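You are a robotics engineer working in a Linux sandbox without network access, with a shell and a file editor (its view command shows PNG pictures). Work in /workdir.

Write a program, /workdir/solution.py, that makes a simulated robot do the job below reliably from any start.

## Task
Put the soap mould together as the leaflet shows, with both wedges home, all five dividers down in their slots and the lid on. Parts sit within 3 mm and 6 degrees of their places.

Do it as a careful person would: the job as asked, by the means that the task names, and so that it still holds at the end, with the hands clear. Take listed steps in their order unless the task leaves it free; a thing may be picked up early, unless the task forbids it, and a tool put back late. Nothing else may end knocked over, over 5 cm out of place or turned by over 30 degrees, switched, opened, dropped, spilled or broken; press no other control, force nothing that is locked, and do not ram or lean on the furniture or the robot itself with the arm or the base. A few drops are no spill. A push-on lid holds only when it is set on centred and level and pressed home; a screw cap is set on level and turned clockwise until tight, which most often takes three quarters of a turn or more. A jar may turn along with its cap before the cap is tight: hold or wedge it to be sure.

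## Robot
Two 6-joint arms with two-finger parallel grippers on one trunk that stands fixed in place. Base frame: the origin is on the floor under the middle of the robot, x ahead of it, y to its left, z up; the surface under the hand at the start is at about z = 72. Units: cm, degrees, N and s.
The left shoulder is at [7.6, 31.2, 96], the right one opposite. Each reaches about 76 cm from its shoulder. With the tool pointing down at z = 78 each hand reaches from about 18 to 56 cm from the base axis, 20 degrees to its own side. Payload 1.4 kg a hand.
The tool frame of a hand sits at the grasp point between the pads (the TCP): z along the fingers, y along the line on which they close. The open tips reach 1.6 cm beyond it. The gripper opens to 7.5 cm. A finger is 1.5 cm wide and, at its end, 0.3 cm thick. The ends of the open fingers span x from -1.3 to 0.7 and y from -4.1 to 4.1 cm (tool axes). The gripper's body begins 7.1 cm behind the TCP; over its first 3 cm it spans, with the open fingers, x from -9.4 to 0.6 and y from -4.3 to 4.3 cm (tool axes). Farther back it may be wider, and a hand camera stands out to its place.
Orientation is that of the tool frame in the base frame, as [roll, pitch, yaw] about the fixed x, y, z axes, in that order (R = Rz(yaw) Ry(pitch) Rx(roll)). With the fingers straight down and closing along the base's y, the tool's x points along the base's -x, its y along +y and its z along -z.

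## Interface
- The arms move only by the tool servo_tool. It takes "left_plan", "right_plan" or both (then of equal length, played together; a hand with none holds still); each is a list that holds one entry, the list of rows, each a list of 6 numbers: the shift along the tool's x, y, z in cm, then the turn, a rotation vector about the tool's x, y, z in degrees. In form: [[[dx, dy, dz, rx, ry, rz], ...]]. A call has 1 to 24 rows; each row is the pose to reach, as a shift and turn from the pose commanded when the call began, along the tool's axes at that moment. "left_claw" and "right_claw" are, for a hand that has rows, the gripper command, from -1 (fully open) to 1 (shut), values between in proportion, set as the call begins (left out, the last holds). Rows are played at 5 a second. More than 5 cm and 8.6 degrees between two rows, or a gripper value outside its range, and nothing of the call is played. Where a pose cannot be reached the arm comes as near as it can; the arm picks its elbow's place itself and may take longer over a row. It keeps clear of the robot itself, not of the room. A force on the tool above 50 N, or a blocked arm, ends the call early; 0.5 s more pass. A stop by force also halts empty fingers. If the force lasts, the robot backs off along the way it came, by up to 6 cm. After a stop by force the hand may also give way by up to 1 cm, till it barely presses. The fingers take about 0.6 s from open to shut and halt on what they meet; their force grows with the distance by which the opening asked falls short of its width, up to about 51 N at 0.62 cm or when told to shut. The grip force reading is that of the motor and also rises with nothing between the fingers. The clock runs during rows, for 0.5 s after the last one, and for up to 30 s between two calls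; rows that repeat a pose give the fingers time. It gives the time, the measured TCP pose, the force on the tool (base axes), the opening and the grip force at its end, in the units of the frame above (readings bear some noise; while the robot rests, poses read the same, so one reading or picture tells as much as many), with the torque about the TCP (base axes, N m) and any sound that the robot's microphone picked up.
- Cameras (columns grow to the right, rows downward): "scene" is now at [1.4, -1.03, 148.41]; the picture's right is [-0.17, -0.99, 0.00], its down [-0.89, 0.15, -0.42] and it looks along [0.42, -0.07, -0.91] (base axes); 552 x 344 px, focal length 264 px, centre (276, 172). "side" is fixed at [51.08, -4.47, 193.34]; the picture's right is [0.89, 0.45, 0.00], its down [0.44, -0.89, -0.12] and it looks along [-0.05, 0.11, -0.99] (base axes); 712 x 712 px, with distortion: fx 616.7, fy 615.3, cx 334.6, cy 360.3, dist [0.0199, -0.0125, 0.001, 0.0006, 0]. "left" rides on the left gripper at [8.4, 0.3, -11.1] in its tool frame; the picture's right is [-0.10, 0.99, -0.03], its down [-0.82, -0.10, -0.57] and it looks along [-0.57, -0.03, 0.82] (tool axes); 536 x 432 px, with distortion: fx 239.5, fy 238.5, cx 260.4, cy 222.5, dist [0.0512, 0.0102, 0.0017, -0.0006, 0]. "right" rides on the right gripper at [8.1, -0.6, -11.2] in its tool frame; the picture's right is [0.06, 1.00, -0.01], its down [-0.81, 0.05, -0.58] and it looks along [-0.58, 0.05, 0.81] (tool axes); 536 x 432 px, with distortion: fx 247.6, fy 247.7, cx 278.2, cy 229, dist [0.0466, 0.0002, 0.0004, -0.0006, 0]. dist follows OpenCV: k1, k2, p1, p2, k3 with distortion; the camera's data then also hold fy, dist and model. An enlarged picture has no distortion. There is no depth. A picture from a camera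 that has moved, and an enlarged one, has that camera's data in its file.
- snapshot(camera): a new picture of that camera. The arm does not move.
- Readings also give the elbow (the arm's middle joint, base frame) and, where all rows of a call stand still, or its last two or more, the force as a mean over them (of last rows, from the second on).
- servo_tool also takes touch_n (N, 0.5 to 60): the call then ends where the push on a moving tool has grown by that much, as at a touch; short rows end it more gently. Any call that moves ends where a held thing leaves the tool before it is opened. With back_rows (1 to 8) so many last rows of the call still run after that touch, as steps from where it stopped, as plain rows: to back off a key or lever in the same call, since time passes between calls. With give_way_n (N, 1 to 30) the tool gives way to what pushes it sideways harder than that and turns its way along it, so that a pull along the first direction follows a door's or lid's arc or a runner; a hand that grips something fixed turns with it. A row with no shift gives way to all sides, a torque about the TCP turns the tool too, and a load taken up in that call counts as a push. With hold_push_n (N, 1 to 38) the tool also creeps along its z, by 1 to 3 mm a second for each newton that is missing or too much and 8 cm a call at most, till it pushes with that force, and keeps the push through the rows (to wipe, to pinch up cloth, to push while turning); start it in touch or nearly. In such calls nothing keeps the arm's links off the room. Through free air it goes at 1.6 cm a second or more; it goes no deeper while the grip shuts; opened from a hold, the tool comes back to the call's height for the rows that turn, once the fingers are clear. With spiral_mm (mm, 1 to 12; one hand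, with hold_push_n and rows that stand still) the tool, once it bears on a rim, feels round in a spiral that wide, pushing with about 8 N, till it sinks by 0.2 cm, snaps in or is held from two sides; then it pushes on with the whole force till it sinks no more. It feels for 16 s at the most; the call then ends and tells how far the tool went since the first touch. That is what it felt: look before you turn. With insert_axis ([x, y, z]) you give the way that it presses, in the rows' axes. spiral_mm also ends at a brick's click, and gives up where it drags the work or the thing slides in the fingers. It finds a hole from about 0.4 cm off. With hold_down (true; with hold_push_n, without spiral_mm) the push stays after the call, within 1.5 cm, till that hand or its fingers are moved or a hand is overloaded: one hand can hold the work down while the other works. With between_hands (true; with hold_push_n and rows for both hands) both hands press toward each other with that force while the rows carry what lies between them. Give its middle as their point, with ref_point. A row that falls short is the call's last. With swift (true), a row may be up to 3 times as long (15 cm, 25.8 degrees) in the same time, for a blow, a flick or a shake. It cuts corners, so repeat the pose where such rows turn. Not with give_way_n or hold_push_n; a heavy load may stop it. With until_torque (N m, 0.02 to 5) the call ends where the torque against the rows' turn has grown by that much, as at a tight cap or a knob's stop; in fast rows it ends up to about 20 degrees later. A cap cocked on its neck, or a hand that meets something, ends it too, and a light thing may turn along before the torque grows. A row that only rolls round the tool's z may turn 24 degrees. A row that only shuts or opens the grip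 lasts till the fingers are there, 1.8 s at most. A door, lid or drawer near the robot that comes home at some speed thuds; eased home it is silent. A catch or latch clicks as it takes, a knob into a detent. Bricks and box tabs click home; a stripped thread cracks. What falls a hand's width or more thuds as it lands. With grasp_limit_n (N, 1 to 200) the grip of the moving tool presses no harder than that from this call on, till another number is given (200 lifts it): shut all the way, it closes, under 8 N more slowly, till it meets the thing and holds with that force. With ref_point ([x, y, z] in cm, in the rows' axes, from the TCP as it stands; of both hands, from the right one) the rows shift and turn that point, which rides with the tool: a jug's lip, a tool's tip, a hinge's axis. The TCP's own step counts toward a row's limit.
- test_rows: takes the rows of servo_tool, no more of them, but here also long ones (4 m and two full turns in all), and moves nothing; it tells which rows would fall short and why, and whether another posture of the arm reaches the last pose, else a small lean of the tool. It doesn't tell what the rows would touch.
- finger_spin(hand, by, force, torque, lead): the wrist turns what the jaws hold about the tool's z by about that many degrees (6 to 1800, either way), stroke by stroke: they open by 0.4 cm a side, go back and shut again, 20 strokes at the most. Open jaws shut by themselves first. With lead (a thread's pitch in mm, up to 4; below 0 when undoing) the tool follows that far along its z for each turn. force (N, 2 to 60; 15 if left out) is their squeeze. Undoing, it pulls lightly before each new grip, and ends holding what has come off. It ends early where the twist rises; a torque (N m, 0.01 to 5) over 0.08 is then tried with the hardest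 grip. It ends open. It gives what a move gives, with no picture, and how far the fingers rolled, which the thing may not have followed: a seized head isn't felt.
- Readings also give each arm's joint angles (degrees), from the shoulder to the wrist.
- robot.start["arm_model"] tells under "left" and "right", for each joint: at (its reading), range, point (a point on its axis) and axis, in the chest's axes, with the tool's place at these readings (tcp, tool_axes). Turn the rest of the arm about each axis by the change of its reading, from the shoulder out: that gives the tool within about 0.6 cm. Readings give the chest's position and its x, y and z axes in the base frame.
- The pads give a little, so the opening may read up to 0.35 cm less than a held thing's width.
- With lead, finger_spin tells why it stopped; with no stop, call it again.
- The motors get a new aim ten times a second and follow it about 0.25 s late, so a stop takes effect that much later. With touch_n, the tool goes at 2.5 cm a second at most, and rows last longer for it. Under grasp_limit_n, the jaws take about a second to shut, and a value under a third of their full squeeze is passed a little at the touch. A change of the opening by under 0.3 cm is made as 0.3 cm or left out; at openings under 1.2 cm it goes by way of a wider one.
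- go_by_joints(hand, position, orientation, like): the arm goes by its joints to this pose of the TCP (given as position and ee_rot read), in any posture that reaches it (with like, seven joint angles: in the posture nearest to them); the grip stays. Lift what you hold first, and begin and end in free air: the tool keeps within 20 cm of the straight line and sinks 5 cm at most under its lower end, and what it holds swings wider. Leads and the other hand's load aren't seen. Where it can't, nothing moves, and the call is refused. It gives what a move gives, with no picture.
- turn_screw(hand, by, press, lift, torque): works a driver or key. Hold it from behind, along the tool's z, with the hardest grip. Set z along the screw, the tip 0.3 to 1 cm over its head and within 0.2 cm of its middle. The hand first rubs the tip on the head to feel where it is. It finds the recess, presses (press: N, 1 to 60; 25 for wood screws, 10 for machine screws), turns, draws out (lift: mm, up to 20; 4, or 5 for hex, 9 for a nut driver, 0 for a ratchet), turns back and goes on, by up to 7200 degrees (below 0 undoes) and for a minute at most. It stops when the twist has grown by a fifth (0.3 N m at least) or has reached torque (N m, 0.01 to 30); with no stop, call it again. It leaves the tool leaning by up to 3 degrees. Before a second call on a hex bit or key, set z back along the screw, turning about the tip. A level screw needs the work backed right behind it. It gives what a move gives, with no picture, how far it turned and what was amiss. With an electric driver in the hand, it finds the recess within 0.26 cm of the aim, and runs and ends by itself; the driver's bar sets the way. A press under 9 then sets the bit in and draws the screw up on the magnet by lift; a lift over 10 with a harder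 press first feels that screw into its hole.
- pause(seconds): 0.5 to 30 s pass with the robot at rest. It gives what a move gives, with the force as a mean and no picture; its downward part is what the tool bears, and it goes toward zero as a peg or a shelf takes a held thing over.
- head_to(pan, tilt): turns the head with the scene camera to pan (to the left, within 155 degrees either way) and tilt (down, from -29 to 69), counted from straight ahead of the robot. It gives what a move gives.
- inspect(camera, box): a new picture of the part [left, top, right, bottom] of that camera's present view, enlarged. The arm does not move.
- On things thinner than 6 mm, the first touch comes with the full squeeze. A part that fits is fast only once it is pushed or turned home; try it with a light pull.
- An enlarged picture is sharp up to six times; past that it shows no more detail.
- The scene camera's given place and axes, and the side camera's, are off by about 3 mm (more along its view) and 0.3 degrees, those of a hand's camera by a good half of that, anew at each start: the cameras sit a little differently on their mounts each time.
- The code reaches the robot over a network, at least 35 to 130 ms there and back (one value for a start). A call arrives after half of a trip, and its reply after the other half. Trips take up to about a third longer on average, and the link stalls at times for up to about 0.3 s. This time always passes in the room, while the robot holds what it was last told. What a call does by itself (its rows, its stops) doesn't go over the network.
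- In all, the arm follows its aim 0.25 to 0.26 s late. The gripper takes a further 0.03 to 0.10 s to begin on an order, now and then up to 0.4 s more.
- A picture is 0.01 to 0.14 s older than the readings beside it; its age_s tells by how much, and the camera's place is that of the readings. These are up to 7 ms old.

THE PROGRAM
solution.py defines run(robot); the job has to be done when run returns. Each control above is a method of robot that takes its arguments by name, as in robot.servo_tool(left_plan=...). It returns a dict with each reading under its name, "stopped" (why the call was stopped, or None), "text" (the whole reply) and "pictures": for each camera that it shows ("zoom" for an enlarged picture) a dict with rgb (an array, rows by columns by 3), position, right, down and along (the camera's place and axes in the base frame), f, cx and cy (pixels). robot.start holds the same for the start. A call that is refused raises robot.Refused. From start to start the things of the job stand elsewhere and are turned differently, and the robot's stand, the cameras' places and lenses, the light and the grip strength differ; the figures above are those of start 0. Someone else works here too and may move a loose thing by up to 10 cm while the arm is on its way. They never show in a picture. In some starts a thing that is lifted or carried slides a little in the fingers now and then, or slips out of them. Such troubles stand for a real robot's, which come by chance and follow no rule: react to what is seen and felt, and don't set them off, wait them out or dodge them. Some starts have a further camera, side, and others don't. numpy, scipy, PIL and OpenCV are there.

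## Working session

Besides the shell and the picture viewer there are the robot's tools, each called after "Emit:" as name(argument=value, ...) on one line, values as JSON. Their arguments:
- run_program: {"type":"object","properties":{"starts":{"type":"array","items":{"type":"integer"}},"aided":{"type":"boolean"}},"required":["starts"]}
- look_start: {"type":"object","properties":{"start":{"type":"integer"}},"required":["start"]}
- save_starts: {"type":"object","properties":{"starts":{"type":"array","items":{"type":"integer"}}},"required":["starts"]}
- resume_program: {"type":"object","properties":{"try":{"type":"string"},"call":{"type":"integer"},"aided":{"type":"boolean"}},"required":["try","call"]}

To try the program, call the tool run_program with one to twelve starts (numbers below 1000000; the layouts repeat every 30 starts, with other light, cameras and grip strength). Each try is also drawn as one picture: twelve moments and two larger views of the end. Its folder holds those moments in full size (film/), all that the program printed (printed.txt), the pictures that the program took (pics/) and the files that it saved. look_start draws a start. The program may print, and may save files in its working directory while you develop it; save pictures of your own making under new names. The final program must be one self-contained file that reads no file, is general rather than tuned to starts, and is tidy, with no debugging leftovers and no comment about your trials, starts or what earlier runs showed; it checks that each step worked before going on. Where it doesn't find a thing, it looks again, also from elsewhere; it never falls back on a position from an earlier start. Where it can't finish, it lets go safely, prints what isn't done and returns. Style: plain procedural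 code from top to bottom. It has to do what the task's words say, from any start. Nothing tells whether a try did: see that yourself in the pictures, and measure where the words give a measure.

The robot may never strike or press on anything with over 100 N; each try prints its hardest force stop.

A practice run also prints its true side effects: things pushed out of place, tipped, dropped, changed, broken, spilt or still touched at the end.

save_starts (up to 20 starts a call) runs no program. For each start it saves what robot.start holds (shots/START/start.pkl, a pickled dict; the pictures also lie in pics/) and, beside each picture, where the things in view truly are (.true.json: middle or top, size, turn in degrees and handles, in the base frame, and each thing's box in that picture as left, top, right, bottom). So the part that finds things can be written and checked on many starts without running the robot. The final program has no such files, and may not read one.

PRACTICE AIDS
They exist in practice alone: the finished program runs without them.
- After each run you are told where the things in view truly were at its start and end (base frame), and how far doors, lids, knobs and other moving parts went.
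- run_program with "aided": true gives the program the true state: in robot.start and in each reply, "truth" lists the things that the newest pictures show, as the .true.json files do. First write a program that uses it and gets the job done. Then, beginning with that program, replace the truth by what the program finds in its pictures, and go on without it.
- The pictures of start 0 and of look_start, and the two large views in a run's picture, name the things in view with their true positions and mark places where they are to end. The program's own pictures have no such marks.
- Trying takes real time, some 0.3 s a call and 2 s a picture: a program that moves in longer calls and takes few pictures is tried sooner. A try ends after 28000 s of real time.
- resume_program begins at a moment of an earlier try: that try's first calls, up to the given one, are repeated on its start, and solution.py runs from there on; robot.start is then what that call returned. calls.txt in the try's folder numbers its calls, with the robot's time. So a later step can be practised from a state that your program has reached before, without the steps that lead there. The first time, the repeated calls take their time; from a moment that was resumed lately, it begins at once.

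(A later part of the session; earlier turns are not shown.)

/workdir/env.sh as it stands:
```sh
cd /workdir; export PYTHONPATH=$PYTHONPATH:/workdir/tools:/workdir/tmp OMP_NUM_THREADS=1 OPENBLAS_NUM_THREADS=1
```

```bash
. /workdir/env.sh; cd /workdir; cat src/p9c_job.py
```

```text
# ---------------------------------------------------------------- the job

def holder():
    return next((arm for arm in job.arms.values() if arm.held), None)


def carry(move, place):
    """Bring the held part to a station, planning anew where it has slid or doesn't go in; tells whether it was set down."""
    part = move.part
    for attempt in range(8):
        first = open_places()[0]
        in_turn = first.kind == part.kind or (first.kind != "side" and part.kind != "lid")
        as_planned = move.arm.held and displacement(part.kind, move.arm.hold, inv(move.grasp)) < 1
        if not (in_turn and as_planned and attempt <= move.station.in_mould):
            move = (in_turn and attempt < 5 and plan(part, place)) or plan(part, None)
        if not move:
            break
        if move.station.next_grasp is not None:
            hand_over(move)
        elif insert(move):
            part.pose = move.station.rest
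            release(move)
            return True
        elif move.arm.held:
            move.arm.setbacks.append(move.station.pose @ move.grasp)
            rise(move.arm, raised(move.arm.aim, 3))
            if not observe(move.arm, part):
                if not check_board() or attempt > 1:
                    break
            elif part.kind != "lid":
                review(look_at_mould(part), 4 * Z, 14)
        if not holder():
            return False
    put_down()
    return False


def put_down():
    """Lower what is held, however it sits in the hand, onto a free spot of the board and let go."""
    arm, count = holder(), 1500
    if arm is None:
        return
    part = arm.held
    spots = job.rng.uniform((-33, -17, 0), (33, 5, 0), (count, 3))
    tools = pose(spots) @ turned(Z, job.rng.normal(0, 60, count)) @ pose(-np.append(part.pose[:2, 3], lowest(part))) @ tool_now(arm)
    heights = height_map(scenery(part))
    piled = np.maximum(-headroom(ndimage.maximum_filter(heights, 15), moved(tools, load_points(arm, arm.opening + 1))), 0)
    tools = raised(tools, piled[:, None])
    costs = effort(arm, tools) + effort(arm, raised(tools, 4)) + 10 * piled + norm(spots + 15 * Y, axis=1) / 10
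    if costs.min() < np.inf:
        travel(arm, raised(tools[costs.argmin()], 4))
    if arm.held:
        observe(arm, part)
    arm.droop = 0
    gap = headroom(heights, moved(tool_now(arm), load_points(arm, arm.opening)))
    glide(arm, raised(arm.aim, -max(gap, 0) - 0.3), speed=0.7)
    release(Record(arm=arm, part=part, width=arm.opening, put_lean=0))


def next_move(place):
    """The best move toward filling the place; the part that was begun with comes first."""
    loose = [part for part in job.parts if part.kind == place.kind and not part.place]
    for parts in ([part for part in loose if part is place.part], [part for part in loose if part is not place.part]):
        moves = [move for move in (plan(part, place) for part in parts) if move]
        if moves:
            return min(moves, key=lambda move: move.cost)
        if parts and on_base(parts[0]):
            break
    return None


def check(part):
    """Measure a part that was handled; tells whether it was seen. The mould shows best from both sides, with the hands parked."""
    arm = max(job.arms.values(), key=lambda arm: np.abs(arm.joints - arm.park).max())
    part.touched = True
    if not on_base(part):
        return observe(arm, part)
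    close = look_at(part, arm.name)
    park_both()
    views = look_at_mould(part)
    seen = track(part, close + views)
    review(views, 4 * Z, 14, part)
    return seen


def work_on(place):
    """One step toward filling the place, and a look at what came of it."""
    loose = [part for part in job.parts if part.kind == place.kind and not part.place]
    if not loose:
        search(np.array(STORES[place.kind], float), place.kind)
        return
    part = min(loose, key=lambda part: norm(part.pose[:3, 3] - place.pose[:3, 3]))
    proud = place.tries % 3 != 1 and misfit(part, place)[1] > 0.2 and is_seated(part, place, STARTED)
    move, calm = None if proud else next_move(place), True
    too_far = place.kind == "side" and not on_base(part) and (not move or abs(move.pick_lean) + 6 * move.part.misses > 24)
    if proud:
        place.presses += 1
        press(part)
    elif too_far and board_shift() < 2.2 and place.tries % 5 < 4:
        draw_board_nearer()
        return
    elif not move or (place.kind == "lid" and place.tries == 1 and move.cost > 6):
        drag(part)
    else:
        part = move.part
        park(other_arm(move.arm))
        if pick(move):
            place.part, calm = part, carry(move, place)
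        else:
            part.misses += 1
    if not (calm and check(part)):
        forget(part)
        search(part.pose[:3, 3], part.kind)
        place.part = next((part for part in job.parts[::-1] if part.kind == place.kind), None)


def guarded(step, *arguments):
    """Run a step; tells whether it came to its end, with no call refused and no fit that can't be solved."""
    try:
        step(*arguments)
    except (job.robot.Refused, ValueError) as error:
        print(f"A step was broken off: {error}")
        return False
    return True


def assemble():
    find_parts(survey())
    job.first_place = job.model[:2].copy()
    job.places, job.grasps = make_places(), {kind: grasp_set(kind) for kind in COUNTS}
    while open_places() and open_places()[0].tries < 15:
        place = open_places()[0]
        place.tries += 1
        if not guarded(work_on, place):
            guarded(put_down)
            guarded(search, 4 * Z, place.kind)
    park_both()


def run(robot):
    start_job(robot)
    if not find_board():
        print("Not done: the work board with the mould's base wasn't found.")
        return
    job.places = make_places()
    guarded(assemble)
    if open_places():
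        print("Not done, not in place:", ", ".join(place.kind for place in open_places()))
```

```bash
. /workdir/env.sh; cd /workdir; cat src/p9b_handling.py
```

```text
# ---------------------------------------------------------------- keeping track of the parts

def look(camera, target, radius, part=None):
    """A list with a located view of target, or an empty one. The part counts as scenery unless it was touched."""
    view, left_out = photograph(camera, target, radius), part if part and part.touched else None
    if view is None or not (locate(view, target, 0.45, 0.6, left_out, 0.09) or locate(view, target, 1.1, 1.5, left_out, 0.09)):
        return []
    if norm(difference(view.pose, camera_at(camera, view.reading, job.model))[3:5]) > 1.8:
        return []
    learn_from(view, target)
    return [view]


def look_at(part, *cameras):
    radius = 14 if part.kind in ("side", "lid") else 11
    return [view for camera in cameras for view in look(camera, part.pose[:3, 3] - Z, radius, part)]


def displacement(kind, a, b):
    """How far the part's edges lie apart between two poses at the most."""
    rim = job.shapes[kind].rim[:60]
    return norm(moved(a, rim) - moved(b, rim), axis=-1).max(-1)


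def track(part, views, pinch=None):
    """Update the pose of a part that is about where it was; tells whether the views show it.

    A part that is held can hardly do more than slide and turn between the pads, which close along pinch.
    The further off a match is, and the less of it shows, the better it has to be.
    """
    views = [view for view in views if view is not None]
    if not views:
        return False
    held, shift, turn, least = pinch is not None, 0.2, 2, LEAST_QUALITY[part.kind]
    if held:
        shift, turn = 0.2 - 0.1 * pinch ** 2, 0.5 + 1.5 * pinch ** 2
    best = refit(part, views, shift, turn)
    for place in job.places:
        if best.quality < least + 0.15 and place.kind == part.kind and norm((place.pose - part.pose)[:3, 3]) < 1.3:
            best = max(best, refit(part, views, 0.1, 1, nearest_seat(part, place)), key=lambda fit: fit.quality)
    searches = [(True, 1, 15), (True, 2.5, 25)] * held + [(False, 0.8, 10)] * (not held or part.kind != "divider")
    for confined, *scatter in searches:
        if best.quality > least + 0.15:
            break
        steps = job.rng.normal(size=(4000, 6)) * np.repeat(scatter, 3)
        frames = twist(in_plane(steps, pinch) if confined else steps, part.pose[:3, 3]) @ part.pose
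        evidence = [clues(view, part.kind, part) for view in views]
        for frame in rough_search(job.shapes[part.kind], evidence, frames, confined, pinch if confined else Z):
            fit = refit(part, views, shift, turn if confined else 2, frame)
            doubt = 16 / (1 + fit.count) + 0.02 * displacement(part.kind, fit.pose, part.pose)
            if fit.quality - doubt > max(best.quality - 0.03, least):
                best = fit
    if best.quality < least:
        return False
    part.pose, part.quality, part.touched = best.pose, best.quality, is_held(part)
    return True


def observe(arm, part, known=False):
    """Measure the hand and a part in or near it; tells whether the part was seen.

    For a known part the hand's own camera will do if nothing has changed. A held part that
    isn't seen may hang lower than thought, so it gets arm.droop more room below it.
    """
    views, seen = look_at(part, arm.name), False
    if arm.held:
        part.pose = tool_now(arm) @ arm.hold
    if known:
        fit = refit(part, views, 0.1, 0.7)
        seen = fit.quality > 0.45 and displacement(part.kind, fit.pose, part.pose) < 0.25
    if not seen:
        views += look_at(part, "scene", other_arm(arm).name)
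        seen = track(part, views, tool_now(arm)[:3, 1] if arm.held else None)
    if arm.held:
        arm.hold, arm.droop = inv(tool_now(arm)) @ part.pose, 0 if seen else 5
    return seen


def is_held(part):
    return any(arm.held is part for arm in job.arms.values())


def review(views, centre, radius, measured=None):
    """Follow or forget the parts around centre that the views don't show where they were."""
    for part in job.parts:
        if part is measured or is_held(part) or (part.place and missing("lid")) or norm(part.pose[:2, 3] - centre[:2]) > radius:
            continue
        fit = refit(part, views, 0.1, 1)
        if fit.count < 60:
            continue
        if fit.quality > LEAST_QUALITY[part.kind] + 0.1:
            part.pose = fit.pose
        elif not track(part, views):
            forget(part)
    assign_places()


def assign_places():
    """Note which parts are in their places. There is more leeway for one that was seated before or has been pressed."""
    for part in job.parts:
        before, part.place = part.place, None
        for place in open_places():
            if not is_held(part) and is_seated(part, place, np.array([0.06, 0.05, 1]) * min((place is before) + place.presses, 3)):
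                part.place = place
                if part.kind in PLATES:
                    part.pose = nearest_seat(part, place)


def open_places():
    return [place for place in job.places if not any(part.place is place for part in job.parts)]


def look_at_mould(part=None):
    return [view for camera in ("scene", *job.arms) for view in look(camera, 4 * Z, 13, part)]


def check_board():
    """Find the board anew if the head's camera doesn't show it where it was; tells whether it is known."""
    return bool(look("scene", -5 * Y, 26)) or spot_board()


def hunt_all(views, centre, radius):
    for kind in COUNTS:
        guesses = [place.pose for place in open_places() if place.kind == kind and norm(place.pose[:3, 3] - centre) < radius]
        while missing(kind) and hunt(kind, views, centre, radius, guesses):
            assign_places()


def search(centre, kind):
    """Take stock around centre, and then further and further away as long as a part of this kind is missing."""
    centre = np.append(np.clip(centre[:2], (-36, -20), (36, 10)), 2)
    areas = sorted(grid((-28, 0, 28), (-14, 5), [2]), key=lambda area: norm(area - centre))
    for target in [centre] + areas:
        park_both()
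        if not check_board():
            return
        views = [view for camera in ("scene", *job.arms) for view in look(camera, target, 20)]
        arm = job.arms["left" if moved(mould_frame(job.model), target)[0, 1] > 0 else "right"]
        for direction in ((-0.5, -0.4, 1), (0.5, -0.4, 1)):
            travel(arm, viewpoint(arm, target, direction, 28, 13), OPEN)
            views += look(arm.name, target, 20)
        hunt_all(views, target, 18)
        review(views, target, 18)
        hunt_all(views, target, 18)
        if not missing(kind):
            return


# ---------------------------------------------------------------- picking and putting

TOLERANCES = {"side": (0.1, 0.2, 0.25, 1.5, 0.7, 0.5), "end board": (0.13, 0.08, 0.25, 1, 1, 0.7), "divider": (0.13, 0.06, 0.25, 1, 1, 0.6),
              "wedge": (0.13, 0.13, 0.25, 1.5, 1.5, 1.5), "lid": (0.1, 0.1, 0.25, 1, 0.7, 0.5)}


def grip(arm, opening, force=200):
    play(arm, [arm.command - arm.sag] * 2, opening, grasp_limit_n=force)


def lag(arm):
    return (tool_now(arm) - arm.aim)[:3, 3]


def lowest(part):
    return moved(part.pose, job.shapes[part.kind].rim)[:, 2].min()


def rise(arm, goal, speed=1.0):
    """Glide up to goal, making up for friction and for stops when a part settles in the fingers."""
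    for _ in range(2):
        if glide(arm, goal, speed=speed):
            break
    if lag(arm)[2] < -0.5:
        glide(arm, raised(arm.aim, min(-lag(arm)[2], 2.5)), speed=speed)


def line_up(arm, part, goal, tolerance, known=False):
    """Hover and correct by sight. goal is the pose for a held part, else the tool's offset from the part.

    The hand always comes down onto its aim, so that the joints' friction acts alike each time.
    """
    before, aim = part.pose, goal @ inv(arm.hold) if arm.held else part.pose @ goal
    for attempt in range(6):
        if norm(difference(aim, arm.aim)[3:]) > 12 or not glide(arm, raised(aim, 1.2), aim, speed=0.7):
            return False
        arm.sag = arm.sag + 0.6 * (arm.command - arm.sag - arm.joints)
        if not observe(arm, part, known or attempt > 0):
            return False
        if displacement(part.kind, part.pose, goal if arm.held else before) > (3 if arm.held else 1):
            return False
        aim, load = (goal @ inv(arm.hold), arm.hold) if arm.held else (part.pose @ goal, np.eye(4))
        error = difference(inv(within_reach(arm, aim) @ load) @ tool_now(arm) @ load, np.eye(4))
        if (np.abs(error) < np.multiply(tolerance, 1 + 0.15 * attempt)).all():
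            break
    return True


def ease_out(arm):
    """Draw a side out of its rack with a leaning hand; a firm grip would jam it there."""
    height = tool_now(arm)[2, 3] + 2
    for _ in range(5):
        if tool_now(arm)[2, 3] < height:
            glide(arm, raised(arm.aim, 1.3), speed=0.5)


def lift(arm, shift, tool):
    """Raise the held part by shift, and further if it has slid down in the fingers."""
    part = arm.held
    height = lowest(part) + shift[2]
    rise(arm, pose(shift) @ tool)
    for _ in range(2):
        if arm.held:
            observe(arm, part, True)
        short = height - lowest(part) + arm.droop
        if not arm.held or short < 0.8:
            break
        rise(arm, raised(arm.aim, short))


def pick(move):
    """Take the part and lift it clear; tells whether the hand has it."""
    arm, part = move.arm, move.part
    offset, opening = straddle(move.grasp, move.width, move.pick_lean)
    tool, (_, closing, pointing) = part.pose @ offset, (part.pose @ move.grasp)[:3, :3].T
    up = unit(Z - closing[2] * closing) if abs(closing[2]) < 0.9 else -pointing
    hover = (moved(part.pose, job.shapes[part.kind].rim) @ up).max() + 0.8 - (moved(tool, hand_points(opening + 1)) @ up).min()
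    by_thin_edges = part.kind == "divider" and move.width > 1
    opening += 1.2 if by_thin_edges else move.slack
    arm.setbacks.append(tool)
    hovering = pose(hover * up) @ tool
    if not (travel(arm, raised(hovering, max(1.2, move.lift - hover)), opening)
            and line_up(arm, part, inv(part.pose) @ hovering, (0.2, 0.12, 0.2, 0.7 if move.width > 4 else 1.5, 1.5, 1.5))):
        return False
    tool, part.touched = part.pose @ offset, True
    glide(arm, pose(0.6 * up) @ tool, speed=0.7)
    tool = raised(tool, -np.clip(lag(arm)[2], -0.5, 0.5))
    glide(arm, raised(tool, -0.8 * by_thin_edges), speed=0.5)
    if lag(arm) @ up < 1.2:
        if part.kind != "divider" or by_thin_edges:
            grip(arm, 0, 4 if move.pick_lean else 10)
        if move.pick_lean:
            ease_out(arm)
        grip(arm, 0, 14 if by_thin_edges else 200)
        if abs(arm.opening - move.width) < min(0.6, 0.6 * move.width):
            arm.held, arm.hold, arm.droop = part, inv(move.grasp), 0
            lift(arm, move.lift * unit(Z + up * [1, 1, 0] / 2), tool)
            if arm.held:
                arm.setbacks.pop()
                return True
        grip(arm, opening)
    rise(arm, raised(hovering, 2))
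    return False


def sink(arm, frame, last):
    """Lower the held part to this pose; tells whether it got there.

    The soft arm pushes outward as it pushes down, so a part that sticks is eased off the wall.
    In case it hangs on a rim, it is then swayed lightly, first the way in which it has least play.
    """
    tool = frame @ inv(arm.hold)
    aim, home = raised(tool, -0.5 * last), tool[2, 3] + (0.2 if last else 0.45)
    for axis in (None, *np.argsort(TOLERANCES[arm.held.kind][:2])):
        path = []
        if axis is not None:
            sway = np.outer([0, 0.55, -0.55, 0.35, -0.25, 0.1, 0], [*frame[:3, axis], 0, 0, 0])
            sway[:, 5] = 0, 1, 1, -1, -1, 0.5, 0
            path = twist(sway, frame[:3, 3]) @ raised(aim, lag(arm)[2] - 0.35)
        if not glide(arm, *path, aim, speed=0.3 if len(path) else 0.45):
            return False
        if tool_now(arm)[2, 3] > home and norm(arm.force[:2]) > 2.5:
            if not glide(arm, pose(np.clip(arm.force * [1, 1, 0] / 6, -1, 1)) @ aim, aim, speed=0.3):
                return False
        if tool_now(arm)[2, 3] < home:
            return True
    return tool_now(arm)[2, 3] < tool[2, 3] + 0.45


def insert(move):
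    """Lower the held part into its station, lining it up anew as long as it hangs."""
    arm, part, goal = move.arm, move.part, move.station
    high, rim, *inner = [pose(shift * goal.pose[:3, 1] + height * Z) @ tipped(goal.pose, move.put_lean) for shift, height in goal.way]
    high = raised(high, arm.droop)
    rim, inner[-1] = raised(rim, abs(move.put_lean) / 100), raised(inner[-1], min(abs(move.put_lean) / 35, 0.75))
    tolerance = np.array(TOLERANCES[part.kind]) * (1 if len(inner) > 1 or goal.in_mould else 2)
    if not travel(arm, raised(high, 1.2) @ inv(arm.hold)) or not line_up(arm, part, high, np.repeat([0.45, 2.5], 3)):
        return False
    if not glide(arm, raised(high, min(rim[2, 3] + 0.8 - high[2, 3], 0)) @ inv(arm.hold)):
        return False
    for attempt, across in enumerate((0, 0, 0.16, -0.16)):
        aside = pose((across * goal.pose[:3, 1] + attempt * 0.05 * job.rng.normal() * goal.pose[:3, 0]) * [1, 1, 0])
        if not (arm.held and line_up(arm, part, aside @ rim, tolerance, attempt == 0)):
            return False
        hovering = arm.aim[2, 3]
        down = all(arm.held and sink(arm, aside @ frame, frame is inner[-1]) for frame in inner)
        if arm.held and goal.in_mould and not move.put_lean and observe(arm, part):
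            # What is well into its slots or pocket isn't pulled out again: the mould would come along.
            down = is_seated(part, goal, STARTED if len(inner) > 1 else np.add((0, 0.16, 2), 0.1 * attempt))
        if down:
            return True
        rise(arm, raised(arm.aim, max(hovering, (rim @ inv(arm.hold))[2, 3]) - arm.aim[2, 3]))
    return False


def release(move):
    """Let go and back off; a side that went in leaning is pushed upright with the lower finger."""
    arm, part = move.arm, move.part
    offset, opening = straddle(inv(arm.hold), move.width, move.put_lean)
    arm.held = None
    grip(arm, opening + 0.9)
    if move.put_lean:
        push = np.sign(move.put_lean) * np.cross(Z, part.pose[:3, 0])
        upright = part.pose @ offset
        upright = raised(upright, max(0, part.pose[2, 3] + 0.3 - moved(upright, hand_points(opening + 0.9))[:, 2].min()))
        glide(arm, pose(0.6 * push) @ upright, speed=0.3)
        glide(arm, pose((0.6 - np.clip(lag(arm) @ push, -0.6, 0)) * push) @ upright, upright, speed=0.3)
    rise(arm, raised(arm.aim, 6), 1.3)


def hand_over(move):
    """Pass the held part to the other hand."""
    giver, taker, part, meeting = move.arm, other_arm(move.arm), move.part, move.station
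    back = pose(-7 * Z)
    if not travel(giver, meeting.pose @ inv(giver.hold)):
        return
    if track(part, [photograph(giver.name, part.pose[:3, 3], 14)], tool_now(giver)[:3, 1]):
        giver.hold = inv(tool_now(giver)) @ part.pose
    if travel(taker, part.pose @ meeting.next_grasp @ back, meeting.next_width + 2):
        for distance in (4.5, 0):
            taker.sag = taker.sag + 0.6 * (taker.command - taker.sag - taker.joints)
            track(part, [photograph(taker.name, part.pose[:3, 3], 14)])
            arrived = glide(taker, part.pose @ meeting.next_grasp @ pose(-distance * Z), speed=0.7)
        if arrived and norm(lag(taker)) < 1.5:
            grip(taker, 0, 10 if meeting.next_width > 1 else 200)
            grip(taker, 0)
        if abs(taker.opening - meeting.next_width) < min(0.6, 0.6 * meeting.next_width):
            giver.held, taker.held, taker.hold, taker.droop = None, part, inv(meeting.next_grasp), 0
        empty = giver if taker.held else taker
        grip(empty, max(empty.opening, meeting.next_width) + 1.5)
        glide(empty, empty.aim @ back)
    park(giver if taker.held else taker)


def poise(spots, shift, on_the_way):
    """Bring the shut fingertips of a hand 1 cm over one of the spots; gives that arm, or None.

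    From the spot they can go along shift, clear of the bodies on_the_way.
    """
    count = 6000
    spots, leans = job.rng.choice(spots, count), job.rng.normal(size=(count, 3)) * [24, 24, 0]
    tools = pose(spots, leans) @ turned(X, 180) @ turned(Z, job.rng.uniform(0, 360, count)) @ pose(-1.6 * Z)
    points = hand_points(0)[::3]
    points = moved(tools, points[points[:, 2] < 0.3])
    before, after = (ndimage.maximum_filter(height_map(bodies), 3) for bodies in (scenery(), on_the_way))
    gap = np.min([headroom(before, points)] + [headroom(after, points + share * shift) for share in (0.3, 0.6, 1)], 0)
    stops = np.array([raised(tools, 4), tools, pose(shift) @ tools])
    costs = np.array([effort(arm, stops).sum(0) for arm in job.arms.values()])
    costs += 20 * (1 + tools[:, 2, 2]) + norm(spots - spots.mean(0) - shift / 4, axis=1)
    costs += 3 * (headroom(ndimage.maximum_filter(before, 5), points) < 0.2) + np.where(gap > 0.2, 0, np.inf)
    hand, best = np.unravel_index(costs.argmin(), costs.shape)
    arm = list(job.arms.values())[hand]
    park(other_arm(arm))
    if costs.min() == np.inf or not any(travel(arm, raised(tools[best], height), 0) for height in (4, 7)):
        return None
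    for height in (2, 1):
        glide(arm, raised(tools[best], height), speed=0.7)
        arm.sag = arm.sag + 0.6 * (arm.command - arm.sag - arm.joints)
        look(arm.name, spots[best], 11)
    return arm


def poke(part, spots, depth, shift):
    """Push a part with the fingertips: down by depth from one of the spots, then along shift. Tells whether that was done."""
    arm = poise(spots, shift, scenery(part))
    if arm:
        tool = raised(arm.aim, -1 - depth)
        glide(arm, tool, pose(shift) @ tool, speed=0.5)
        rise(arm, pose(shift + (depth + 5) * Z) @ tool)
    return arm is not None


def board_shift():
    return norm(job.model[:2] - job.first_place)


def draw_board_nearer():
    """Hook behind a wedge holder and turn the board a few degrees, so that the sides' racks come within reach.

    The soft arm gives way under the load, so each short step starts from where the hand has got to.
    """
    spots = job.scale * np.vstack([holder + grid(range(-1, 2), (2, 2.4, 2.9, 3.5), (0.5, 1.2)) for holder in WEDGE_HOLDERS])
    spots = spots[clearance(room_around(None), spots + 0.5 * Z) > 0.6]
    arm = len(spots) and poise(spots, -6 * Y, [])
    if not arm:
        return
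    sag, tool = arm.sag, raised(arm.aim, -1.3)
    slack = moved(tool, 1.6 * Z)[0, 1] - job.scale[1] * (WEDGE_HOLDERS[0][1] + 1.7)
    distance = slack + 1.4 * (3.2 - board_shift())
    glide(arm, tool, speed=0.5)
    for _ in range(12):
        gone = tool[1, 3] - tool_now(arm)[1, 3]
        if gone > distance - 1:
            break
        arm.sag = arm.command - arm.joints
        glide(arm, pose(-(gone + 1.2) * Y) @ tool, speed=0.3)
    arm.sag = sag
    glide(arm, arm.aim, pose(0.8 * Y) @ tool_now(arm), speed=0.5)
    rise(arm, raised(arm.aim, 9))
    park_both()
    spot_board()


def press(part):
    """Push home a part that stands proud in its place."""
    rim = moved(part.pose, job.shapes[part.kind].rim)
    top = rim[rim[:, 2] > rim[:, 2].max() - 0.3].mean(0)
    poke(part, [top], 5 if part.kind == "wedge" else 2, 0 * Z)


def drag(part):
    """Slide a part that can't be grasped toward where it can: by an edge from behind, or else from above."""
    room, shape = room_around(part), job.shapes[part.kind]
    rim, centre = moved(part.pose, shape.rim), part.pose[:3, 3]
    level = unit(min(part.pose[:3, :3].T, key=lambda axis: abs(axis[2])) * [1, 1, 0])
    directions = turned(Z, 22.5 * np.arange(64))[:, :3, :3] @ level
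    shifts = directions * job.rng.uniform(3, 11, (64, 1))
    way = pose(np.linspace(0.1, 1, 10)[:, None, None] * shifts) @ part.pose
    blocked = (-0.3 - headroom(room.heights, moved(way, np.vstack([shape.rim[:120], shape.skin[:60]])))).clip(0, 1).sum(0)
    behind = centre - directions * (1.2 + ((centre - rim) @ directions.T).max(0))[:, None]
    far = norm(moved(mould_frame(job.model), centre + shifts)[:, :2] - (40, 0), axis=1)
    costs = np.minimum(grasp_costs(job.grasps[part.kind], way[-1], room)[0].min((1, 2)), 25)
    costs += 10 * blocked + far + 5 * np.maximum(-20 - (centre + shifts)[:, 1], 0)
    costs += 20 * (part.kind != "lid") * (clearance(room, behind) < 0.9)
    shift, direction = shifts[costs.argmin()], directions[costs.argmin()]
    edge = rim[rim[:, 2] > rim[:, 2].min() + 1]
    spots = edge - np.outer((edge - behind[costs.argmin()]) @ direction, direction) - 0.7 * Z
    if part.kind == "lid" or not (len(spots) and poke(part, spots, 0, shift + 1.5 * direction)):
        facing = shape.facing @ part.pose[2, :3]
        top = moved(part.pose, shape.skin[facing > facing.max() - 0.05])
        poke(part, 0.75 * top + 0.25 * top.mean(0), 2.8, shift + direction)
    part.pose = pose(shift) @ part.pose
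```

```bash
. /workdir/env.sh; cd /workdir; cat src/p9a_planning.py; cat src/dev.py
```

```text
# ---------------------------------------------------------------- places and grasps

PLATES = "end board", "divider"
SYMMETRIES = {"side": [0 * X, Y], "end board": [0 * X, X, Y, Z], "divider": [0 * X, X, Y, Z], "wedge": [0 * X], "lid": [0 * X, Z]}
# Little more than the top edge of a plate shows, but a plate that is down between the sides can only be in its slots.
MISFIT_LIMITS = {"side": (0.33, 0.24, 4), "end board": (0.55, 0.24, 15), "divider": (0.55, 0.24, 15), "wedge": (0.33, 0.22, 5.5),
                 "lid": (0.24, 0.24, 3)}
# The leeway for a part that only needs a push from above.
STARTED = 0.2, 1.6, 2


def station(kind, frame, way, in_mould=False, rest=None):
    """Somewhere to put a part.

    way lists its shifts along its own y and upward: high above, at the rim, and further in.
    rest is the pose into which it tips when it is let go, if it does.
    """
    return Record(kind=kind, pose=frame, rest=frame if rest is None else rest, way=np.array(way) * job.scale[1:],
                  in_mould=in_mould, next_grasp=None, tries=0, presses=0, part=None)


def make_places():
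    """The places in the mould, in the leaflet's order."""
    into_groove = [(0.6, 4.1), (0, 1.55), (-0.08, 0)]
    into_slots = [(0, 6.2), (0, 5.4), (0, 4.1), (0, 2.1), (0, 0)]
    into_pocket = [(-0.7, 7.2), (-0.2, 3.5), (-0.2, 2.1), (0, 0)]
    rows = [("side", (0, y, 4.6), yaw, into_groove) for y, yaw in ((4.56, 180), (-4.535, 0))]
    rows += [("end board", (x, 0.012, 5.19), 90, into_slots) for x in span(8.847)]
    rows += [("wedge", (x, -6.52, 3.71), 0, into_pocket) for x in span(6.288)]
    rows += [("divider", (2.794 * i, 0.012, 5.24), 90, into_slots) for i in range(-2, 3)]
    rows += [("lid", (0, 0.012, 6.97), 0, [(0, 2.3), (0, 1.2), (0, 0)])]
    return [station(kind, pose(job.scale * centre, yaw * Z), way, True) for kind, centre, yaw, way in rows]


def seats(place):
    """The poses that fill a place; those of a plate follow the slots of the two sides as they have come to lie."""
    frame = place.pose
    sides = sorted((part.pose[:2, 3] for part in job.parts if part.kind == "side" and part.place), key=lambda middle: middle[1])
    if place.kind in PLATES and len(sides) == 2:
        near, far = np.clip(np.array(sides)[:, 0], -0.1, 0.1)
        frame = twist([(near + far) / 2, 0, 0, 0, 0, np.degrees((near - far) / 8.3)], frame[:3, 3]) @ frame
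    return frame @ pose(turn=180 * np.array(SYMMETRIES[place.kind]))


def nearest_seat(part, place):
    return min(seats(place), key=lambda frame: displacement(part.kind, part.pose, frame))


def misfit(part, place):
    """How far the part's top is beside its seat, how far the part stands proud of it, and by how much it is turned."""
    rim, frame = job.shapes[part.kind].rim, nearest_seat(part, place)
    there = moved(frame, rim)
    off = moved(part.pose, rim) - there
    top = there[:, 2] > there[:, 2].max() - 0.5
    return norm(off[top, :2].mean(0)), max(abs(off[:, 2].mean()), off[:, 2].max() - 0.15), norm(difference(part.pose, frame)[3:])


def is_seated(part, place, leeway=0):
    return part.kind == place.kind and np.less(misfit(part, place), np.add(MISFIT_LIMITS[part.kind], leeway)).all()


def pinches(kind):
    """Where a part can be pinched: point, closing axis, width, cost, and the rough way of the fingers, if it matters."""
    if kind == "lid":
        return ([((0, 0, z), turned(Z, yaw)[:3, 0], 2.7, 3 * (z - 2.3), -Z) for yaw in range(0, 180, 15) for z in (2.3, 2.8, 3.3)]
                + [((x, 4.2 * s, 0.68), Z, 1.365, 4, -s * Y) for x in (-4, 0, 4) for s in (-1, 1)])
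    if kind == "wedge":
        rows = ([((0, y, z), X, 2.28, 3 * (z - 1.55)) for y in (-0.5, 0, 0.5) for z in (1.55, 1.75, 1.95)]
                + [((x, 0, z), Y, 2.56, 3 * (z - 1.55) + abs(x)) for x in (-0.5, 0, 0.5) for z in (1.55, 1.75, 1.95)]
                + [((x, 0.9, 0), Z, 4.52, 3) for x in span(0.4)] + [((x, -0.9, 1.55), Z, 1.43, 5) for x in span(0.4)]
                + [((x, 0.81, -0.1), Y, 0.94, 3) for x in span(0.4)] + [((0, 0.8, z), X, 2.28, 1) for z in (-1, 0.3)])
        return [(*row, 0 * Z) for row in rows]
    length, width, half, spots = {"side": (10.63, 1.344, 3.083, (-7, -4.2, -1.4, 1.4, 4.2, 7)),
                                  "end board": (4.29, 1.152, 2.52, (-1.5, 0, 1.5)), "divider": (4.3, 0.28, 2.52, (-1.5, 0, 1.5))}[kind]
    rows = []
    for s in (-1, 1):
        rows.append(((s * (length - 2), 0, 0), Y, width, length / 2, -s * X))
        if kind == "divider":
            rows += [((x, 0, s * (half - 1.2)), Y, width, 4 + abs(x), -s * Z) for x in (-3.9, -3.1, 3.1, 3.9)]
        for x in spots:
            cost = 1.2 * abs(x) / max(spots)
            rows += [((x, 0, s * (half - depth)), Y, width, cost + 3 * (2.5 - depth), -s * Z) for depth in (2.5, 1.9, 1.3)]
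            rows += [((x + np.sign(x), s * (0.6 - width / 2 + short), 0), Z, 2 * half, cost + 3 + 3 * short, -s * Y)
                     for short in (-1, 0.15, 0.45)]
    return rows


def grasp_set(kind):
    """Tool poses in the part's frame, with their widths and costs."""
    tools, widths, costs = [], [], []
    shape = job.shapes[kind]
    low, high = shape.rim.min(0) - 0.1, shape.rim.max(0) + 0.1
    for point, axis, width, cost, inward in pinches(kind):
        width *= norm(axis * job.scale)
        onto_axis = turned(unit(np.cross(Y, axis)), np.degrees(np.arccos(np.clip(axis[1], -1, 1))))
        around = pose(job.scale * point) @ onto_axis @ turned(Y, np.arange(0, 360, 7.5))
        around = np.concatenate([around, around @ turned(Z, 180)]) @ pose(-Z)
        around = around[around[:, :3, 2] @ inward >= 0.3 * norm(inward)]
        points = moved(around, hand_points(width + 0.6)[::2])
        hits = ((points > low) & (points < high)).all(-1)
        hits[hits] = inside(shape.planes, points[hits], 0.1)
        around = around[~hits.any(1)]
        tools.extend(around)
        widths += [width] * len(around)
        costs += [cost] * len(around)
    return Record(kind=kind, tools=np.array(tools), widths=np.array(widths), costs=np.array(costs))


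def straddle(tools, widths, angle):
    """Grasps of a side with the hand leaning across it by this angle, and the openings that this takes."""
    half, level = 3.083 * job.scale[2], tools[..., 2, 3] + tools[..., 2, 2]
    bite = half + 0.6 - np.abs(level)
    pivots = np.multiply.outer(np.sign(level) * (half - bite / 2), Z)
    lean = np.radians(abs(angle))
    return pose(pivots, angle * X) @ pose(-pivots) @ tools, (widths + bite * np.sin(lean)) / np.cos(lean)


def tipped(frame, angle):
    """An upright side, tipped about its foot."""
    return twist([0, 0, 0, *frame[:3, 0] * angle], frame[:3, 3] - 3.083 * job.scale[2] * Z) @ frame


# ---------------------------------------------------------------- planning

REGRASP_COST, TIPPING_COST, HANDOVER_COST = 12, 14, 30


def room_around(part):
    """The heights of all but this part, and the squared distance to it in cells from the points of a grid."""
    heights = height_map(scenery(part))
    layers = (cv2.distanceTransform(np.uint8(heights < z), cv2.DIST_L2, 3) for z in np.arange(-1.25, 12, CELL))
    level = np.array([np.uint8(np.minimum(layer, 9) ** 2 + 0.5) for layer in layers])
    squares = level.copy()
    for k in range(1, 9):
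        np.minimum(squares[k:], level[:-k] + k * k, out=squares[k:])
    nearby = ndimage.maximum_filter(np.where(heights < TALL_THINGS, heights, 0), 23)
    return Record(heights=heights, squares=squares, nearby=nearby)


def clearance(room, points):
    level = np.clip((points[..., 2] + 1.3) / CELL, 0, len(room.squares) - 1).astype(int)
    return CELL * np.sqrt(room.squares[(level, *cells(points))], dtype=float)


def lift_out(kind, frames, room):
    """How far a part has to rise from these poses to be above what stands near."""
    return np.maximum(1.2 - headroom(room.nearby, moved(frames, job.shapes[kind].rim[:120])), 4)


def thinned(points, spacing):
    """Indices of points that cover all of them within their spacing; the last ones come first."""
    kept, free = [], np.ones(len(points), bool)
    while free.any():
        kept.append(np.flatnonzero(free)[-1])
        free &= norm(points - points[kept[-1]], axis=1) > spacing
    return kept


def grasp_costs(grasps, frames, room):
    """For each pose, hand and grasp: the cost, and the room beside the fingers."""
    upward = np.einsum("pi,gij->pgj", frames[:, 2, :3], grasps.tools[:, :3, :3])
    at, by = np.nonzero((upward[..., 2] < -0.25) & (np.abs(upward[..., 1]) < 0.93) & (grasps.widths < OPEN - 0.5))
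    tools = frames[at] @ grasps.tools[by]
    shut, apart = hand_points(0), hand_points(1) - hand_points(0)
    from_tip = norm(shut - 1.6 * Z, axis=1)
    chosen = thinned(shut + apart, 0.45 + 0.13 * from_tip)
    gap = np.full(len(tools), 9.0)
    for point, spread, distance in zip(shut[chosen], apart[chosen], from_tip[chosen]):
        local = point + spread * (grasps.widths[by, None] + 0.5)
        gap = np.minimum(gap, clearance(room, np.einsum("nij,nj->ni", tools[:, :3, :3], local) + tools[:, :3, 3]) - 0.04 * distance)
    at, by, tools, gap = (values[gap > 0.05] for values in (at, by, tools, gap))
    cost = grasps.costs[by] + 5 * np.exp(-gap / 0.25) + 2 * (1 + tools[:, 2, 2])
    camera_height = tools[:, 2, :3] @ (8.4, 0, -11.1)
    cost += np.maximum(4.5 - camera_height, 0) * (1.2 if grasps.kind == "lid" else 0.5)
    above = raised(tools, lift_out(grasps.kind, frames, room)[at, None] + 0.5)
    costs, gaps = np.full((2, len(frames), 2, len(grasps.tools)), np.inf)
    for hand, arm in enumerate(job.arms.values()):
        setbacks = sum(4 * (np.abs(tools - tool) < (0.2, 0.2, 0.2, 1.5)).all((1, 2)) for tool in arm.setbacks)
        costs[at, hand, by] = cost + setbacks + np.maximum(effort(arm, tools), effort(arm, above))
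        gaps[at, hand, by] = gap
    return costs, gaps


def leaning_costs(grasps, frames, room, angles, free):
    """Like grasp_costs, but the hand may lean across a side that it can't reach otherwise; also gives that lean.

    Up to the free angle the side can tip along with the hand.
    """
    options = []
    for angle in angles if grasps.kind == "side" else [0]:
        tools, widths = straddle(grasps.tools, grasps.widths, angle)
        widths[(grasps.widths > 2) & (angle != 0)] = OPEN
        costs, gaps = grasp_costs(Record(kind=grasps.kind, tools=tools, widths=widths, costs=grasps.costs), frames, room)
        options.append([costs + (angle != 0) + abs(angle) / 5 + 0.8 * max(abs(angle) - free, 0), gaps, np.full(gaps.shape, angle)])
    options = np.array(options)
    return np.take_along_axis(options, options[:, :1].argmin(0)[None], 0)[0]


def rest_stations(kind, room, steady=True):
    """Where a part can be put down to be taken anew. A wedge that stands on its tongue isn't steady."""
    area = ((21, 24, 27, 30), (-1, 1.5, 4)) if kind == "lid" else ((-9, -3, 3, 9), (-13, -17))
    spots = grid(*area, [0], np.arange(0, 360, 20))
    lying = rests(kind)[int(kind == "divider" or (kind == "wedge" and steady)):]
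    frames = (pose(spots[:, :3], spots[:, 3:] * Z)[:, None] @ lying).reshape(-1, 4, 4)
    frames = job.rng.permutation(frames[room.nearby[cells(moved(frames, job.shapes[kind].rim[:120]))].max(1) < 0.2])
    onto_board = [(0, 1.8), (0, 0.6), (0, 0.15)]
    stations = [station(kind, frame, onto_board) for frame in frames[:250 if kind == "wedge" else 100]]
    if kind == "wedge":
        leaning = twist([0, 0, 0, 48, 0, 0], job.scale * (0, 1.25, -2.26))
        stations += [station(kind, s.pose @ leaning, onto_board, rest=s.pose) for s in stations if s.pose[2, 1] < -0.9]
        holders = job.scale * np.add(WEDGE_HOLDERS, (0, -0.81, 2.26))
        stations += [station(kind, pose(middle), [(-0.1, 4.3), (-0.1, 3.4), (-0.1, 2.1), (0, 0.2)])
                     for middle in holders if clearance(room, middle + 1.8 * Z) > 0.5]
    if kind == "divider":
        racks = job.scale * np.add(DIVIDER_RACKS, 2.6 * Z)
        stations += [station(kind, pose(middle, 90 * Z) @ pose(turn=180 * axis), [(0, 3.3), (0, 2.45), (0, 1.2), (0, 0.2)])
                     for middle in racks if clearance(room, middle + grid([0], range(-4, 5), [0.5])).min() > 0.5
                     for axis in SYMMETRIES[kind]]
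    return stations


def handover(grasps, picking, onward, room):
    """The best station in the air for passing the part to the other hand, and its cost for each hand and grasp.

    picking and onward are, for each hand and grasp, the costs of getting there and of going on from there.
    """
    rng, count = job.rng, 1500
    middles = moved(inv(mould_frame(job.model)), rng.uniform((32, -14, 0), (52, 14, 0), (count, 3)))
    middles[:, 2] = rng.uniform(11, 22, count)
    frames = pose(middles, Rotation.random(count, rng).as_rotvec(degrees=True))
    heights = ndimage.maximum_filter(room.heights, 31)
    frames = frames[headroom(heights, moved(frames, job.shapes[grasps.kind].rim[:60])) > 3]
    chosen, holding, hands = [], [], []
    bulk = np.vstack([hand_points(OPEN)[::25], *(piece - 7 * Z for piece in job.palm.pieces[1::2])])
    for hand, arm in enumerate(job.arms.values()):
        by = np.concatenate([np.argsort(cost + rng.uniform(0, 12, len(cost)))[:24] for cost in (picking[hand], onward[hand], grasps.costs)])
        tools = frames[:, None] @ grasps.tools[by]
        outward = arm.side * (mould_frame(job.model) @ tools)[..., 1, 2]
        cost = np.maximum(effort(arm, tools), effort(arm, tools @ pose(-7 * Z))) + 8 * np.maximum(outward + 0.4, 0) + tools[..., 2, 3] / 8
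        reached = cost < np.inf
        reached[reached] = headroom(heights, moved(tools[reached], bulk)) > 3
        holding.append(np.where(reached, cost + grasps.costs[by], np.inf))
        hands.append(np.array([moved(grasps.tools[i], hand_points(grasps.widths[i] + 1.5)) for i in by]))
        chosen.append(by)
    gap = np.array([KDTree(points).query(hands[1][:, ::4], distance_upper_bound=6)[0].min(1) for points in hands[0]])
    both = np.array([(cost[:, None] + holding[1]).min(0, initial=np.inf) for cost in holding[0].T])
    pair = HANDOVER_COST + both + np.where(gap > 1, 12 * np.exp(-gap / 1.2), np.inf)
    pairs, chosen = np.array([pair, pair.T]), np.array(chosen)
    to_go = np.take_along_axis(onward, chosen, 1)
    for _ in range(2):
        passing = pairs + to_go[::-1, None]
        to_go = np.minimum(to_go, passing.min(2))
    total = passing + np.take_along_axis(picking, chosen, 1)[..., None]
    hand, give, take = np.unravel_index(total.argmin(), total.shape)
    costs = np.full(picking.shape, np.inf)
    costs[hand, chosen[hand, give]] = passing[hand, give, take]
    meeting = station(grasps.kind, frames[np.argmin(holding[hand][:, give] + holding[1 - hand][:, take])], [(0, 0)])
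    meeting.next_grasp, meeting.next_width = (values[chosen[1 - hand, take]] for values in (grasps.tools, grasps.widths))
    return meeting, costs


def plan(part, place):
    """The next move on the part's cheapest way to a place or, with no place, down onto the board; None if there is no way.

    A part that is held keeps its grasp for that move.
    """
    kind, room, grasps, arms = part.kind, room_around(part), job.grasps[part.kind], list(job.arms.values())
    holds = [arm.held is part for arm in arms]
    for arm in itertools.compress(arms, holds):
        grasps = Record(kind=kind, tools=np.array([*grasps.tools, inv(arm.hold)]),
                        widths=np.append(grasps.widths, arm.opening), costs=np.append(grasps.costs, 0))
    picking, gaps, pick_leans = leaning_costs(grasps, part.pose[None], room, range(-42, 43, 6), 14)[:, 0]
    if any(holds):
        picking[:] = np.inf
        picking[holds, -1] = 0
    stations, (costs, _, leans) = [], np.zeros((3, 0) + picking.shape)
    if place:
        stations = [station(kind, frame, place.way / job.scale[1:], True) for frame in seats(place)]
        costs, _, leans = leaning_costs(grasps, seats(place), room, range(-42, 43, 6) if place is job.places[0] else [0], 42)
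    onward = costs.min(0, initial=np.inf)
    if (picking + onward).min() > REGRASP_COST + 6:
        spare = rest_stations(kind, room, place is not None)
        via = putting = grasp_costs(grasps, np.reshape([s.pose for s in spare], (-1, 4, 4)), room)[0]
        taking, tips = putting.copy(), [s.rest is not s.pose for s in spare]
        if any(tips):
            taking[tips] = TIPPING_COST + grasp_costs(grasps, np.array([s.rest for s in spare])[tips], room)[0]
        for _ in range(3 if place else 0):
            via = putting + REGRASP_COST + (taking + onward).min((1, 2), keepdims=True)
            onward = np.minimum(onward, via.min(0, initial=np.inf))
        stations, costs = stations + spare, np.concatenate([costs, via])
    if place and kind != "wedge" and picking.min() < np.inf and (picking + onward).min() > HANDOVER_COST + 20:
        meeting, passing = handover(grasps, picking, onward, room)
        stations, costs = stations + [meeting], np.concatenate([costs, [passing]])
    total = picking + costs
    if total.min(initial=np.inf) == np.inf:
        return None
    to, hand, by = np.unravel_index(total.argmin(), total.shape)
    return Record(part=part, arm=arms[hand], grasp=grasps.tools[by], width=grasps.widths[by], slack=0.5 + min(gaps[hand, by] * 1.2, 0.9),
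                  lift=lift_out(kind, part.pose, room), pick_lean=pick_leans[hand, by], put_lean=leans[to, hand, by] if to < len(leans) else 0,
                  station=stations[to], cost=total.min() + 5 * part.misses)



# ---- development harness
import pickle as _pk, time as _tm, copy as _cp, traceback as _tb, os as _os, sys as _sys, resource as _rs
np.set_printoptions(precision=2,suppress=True,linewidth=200)
_D=Record(w=_tm.time(),log=[],n=0,truth=None,t=0,npic=0,out=None,views=[])
def dbg(*a):
    if _D.out is None: _D.out=open('dbg.txt','w')
    print('[%d p%d t%.0f c%.0f w%.0f]'%(_D.n,_D.npic,_D.t,_tm.process_time(),_tm.time()-_D.w),*[round(float(x),2) if isinstance(x,(float,np.floating)) else x for x in a],file=_D.out,flush=True)
class _Proxy:
    def __init__(s,r):
        s._r=r;s.start=r.start;s.Refused=r.Refused;s._keep('start',{},r.start)
    def _keep(s,name,kw,r):
        if r.get('truth'): _D.truth=r['truth']
        _D.t=r.get('t',_D.t)
        _D.log.append((name,kw,{k:(v if k!='pictures' else {c:{a:(b if a!='rgb' else b.shape) for a,b in p.items()} for c,p in v.items()}) for k,v in r.items()}))
        if r.get('stopped'): dbg('STOPPED',name,r['stopped'])
        for w in('thud','click','crack','short'):
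            if w in r.get('text',''): i=r['text'].index(w);dbg('TEXT',r['text'][max(0,i-80):i+120].replace('\n',' '))
    def __getattr__(s,name):
        def f(**kw):
            r=getattr(s._r,name)(**kw);_D.n+=1;_D.npic+=name=='inspect';s._keep(name,kw,r);return r
        return f
_photograph=photograph
def photograph(*a,**k):
    v=_photograph(*a,**k)
    if v is not None: v.npic=_D.npic;v.truth=_D.truth;_D.views.append(v)
    for o in _D.views[:-1]:
        if _sys.getrefcount(o)<=4: o.image=None;o.tints={}
    return v
_locate=locate
def locate(view,target,*a):
    p=view.pose;ok=_locate(view,target,*a);t=pose(target)
    dbg('  locate',view.camera,view.npic,ok,view.share,view.count,difference(view.pose@inv(p)@t,t));view.parts=[(q.kind,q.pose) for q in job.parts];return ok
def _save():
    vs=[Record(**{k:x for k,x in vars(v).items() if k not in('image','tints')}) for v in _D.views]
    _pk.dump(Record(log=_D.log,views=vs,job=Record(**{k:v for k,v in vars(job).items() if k!='robot'})),open('log.pkl','wb'))
_run=run
def run(robot):
    try: _run(_Proxy(robot))
    except Exception: dbg(_tb.format_exc());print(_tb.format_exc()[-600:])
    finally: dbg('end',_rs.getrusage(0).ru_maxrss//1000,'MB');_save()
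def _wrap(name,before=None,after=None):
    f=globals()[name]
    def g(*a,**k):
        s=before(*a,**k) if before else None
        r=f(*a,**k)
        if after: after(r,s,*a,**k)
        return r
    globals()[name]=g
_rel=lambda a,b:difference(inv(b)@a,np.eye(4))
def _snap(views):
    for v in views: v.parts=[(q.kind,q.pose) for q in job.parts]
_wrap('track',lambda p,v,*a:p.pose,lambda r,s,p,v,*a:(dbg(' track',p.kind,r,p.quality,_rel(p.pose,s),[x.npic for x in v if x]),_snap([x for x in v if x])))
_wrap('pick',lambda m:dbg('PICK',m.part.kind,m.arm.name,m.part.pose[:3,3],'w',m.width,'slack',m.slack,'cost',m.cost,'lean',m.pick_lean,m.put_lean,'to',m.station.pose[:3,3]),lambda r,s,m:dbg(' picked',r,m.arm.opening))
_wrap('insert',lambda m:dbg(' INSERT',m.arm.name,m.put_lean,m.station.pose[:3,3]),lambda r,s,m:dbg(' insert',r,m.arm.opening,'hold',_rel(m.arm.hold@m.grasp,np.eye(4))))
_wrap('line_up',lambda *a:_D.npic,lambda r,s,a,p,g,*t:dbg(' line_up',r,_D.npic-s,_rel(p.pose,g) if a.held else _rel(tool_now(a),p.pose@g)))
_wrap('sink',lambda *a:_D.n,lambda r,s,a,*x:dbg(' sink',r,_D.n-s,lag(a)[2],_D.log[-1][2][a.name+'_wrist_force']))
_wrap('search',lambda c,k:dbg('SEARCH',k,c),lambda r,s,c,k:dbg(' missing',[k for k in COUNTS if missing(k)]))
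_wrap('hunt',None,lambda r,s,k,v,*a:(dbg(' hunt',k,*([r.quality,r.pose[:3,3],r.pose[2,:3]] if r else []),[x.npic for x in v]),_snap(v)) if hasattr(job,'places') else 0)
_wrap('forget',lambda p:dbg(' forget',p.kind,p.pose[:3,3]))
_wrap('hand_over',lambda m:dbg('HANDOVER',m.arm.name,m.station.pose[:3,3],m.station.next_width),lambda r,s,m:dbg(' handed',[(a.name,a.held is not None,a.opening) for a in job.arms.values()]))
_wrap('poke',lambda q,p,*s:dbg('PUSH',q.kind,q.pose[:3,3],*s),lambda r,*s:dbg(' pushed',r))
def _assigned(r,s):
    for p in job.parts:
        b=[q for o,q,_ in s if o is p][0];m=[q for o,_,q in s if o is p][0]
        if p.place is not b: dbg('FILLED' if p.place else 'UNSEATED',p.kind,m)
        elif not p.place and m[0]<1.2: dbg(' misfit',p.kind,m)
    dbg(' state',*['%s%.0f/%.0f'%(p.kind[0],100*m[0],100*m[1]) for p,_,m in s if p.place])
_wrap('assign_places',lambda:[(p,p.place,min((np.array(misfit(p,q)) for q in job.places if q.kind==p.kind),key=lambda m:m[0])) for p in job.parts],_assigned)
_wrap('put_down',lambda:dbg('ASIDE'))
def _work(place,f=work_on):
    try: f(place)
    except Exception: dbg(_tb.format_exc());raise
work_on=_work
def _routed(r,s,arm,goal,opening):
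    if r is None: dbg('NOROUTE',arm.name,goal[:3,3]);return
    T=tool_at(arm,np.vstack([np.linspace(a,b,15) for a,b in zip(r,r[1:])]));P=moved(T,load_points(arm,max(opening,arm.opening)))
    H=height_map(scenery(arm.held,other_arm(arm).held));g=headroom(ndimage.maximum_filter(H*(H<30),9),P);z=headroom(H,P)
    if g.min()<1.2 or z.min()<0: dbg(' route',arm.name,arm.held and arm.held.kind,'gap',g[0],g.min(),g.argmin(),g[-1],'zone',z.min(),(z<0).sum())
_wrap('route',None,_routed)
_wrap('spot_board',None,lambda r,s:dbg('SPOT',r,job.model[:4]) if job.parts else 0)
_wrap('draw_board_nearer',lambda:dbg('DRAW',job.model[:4]))
```

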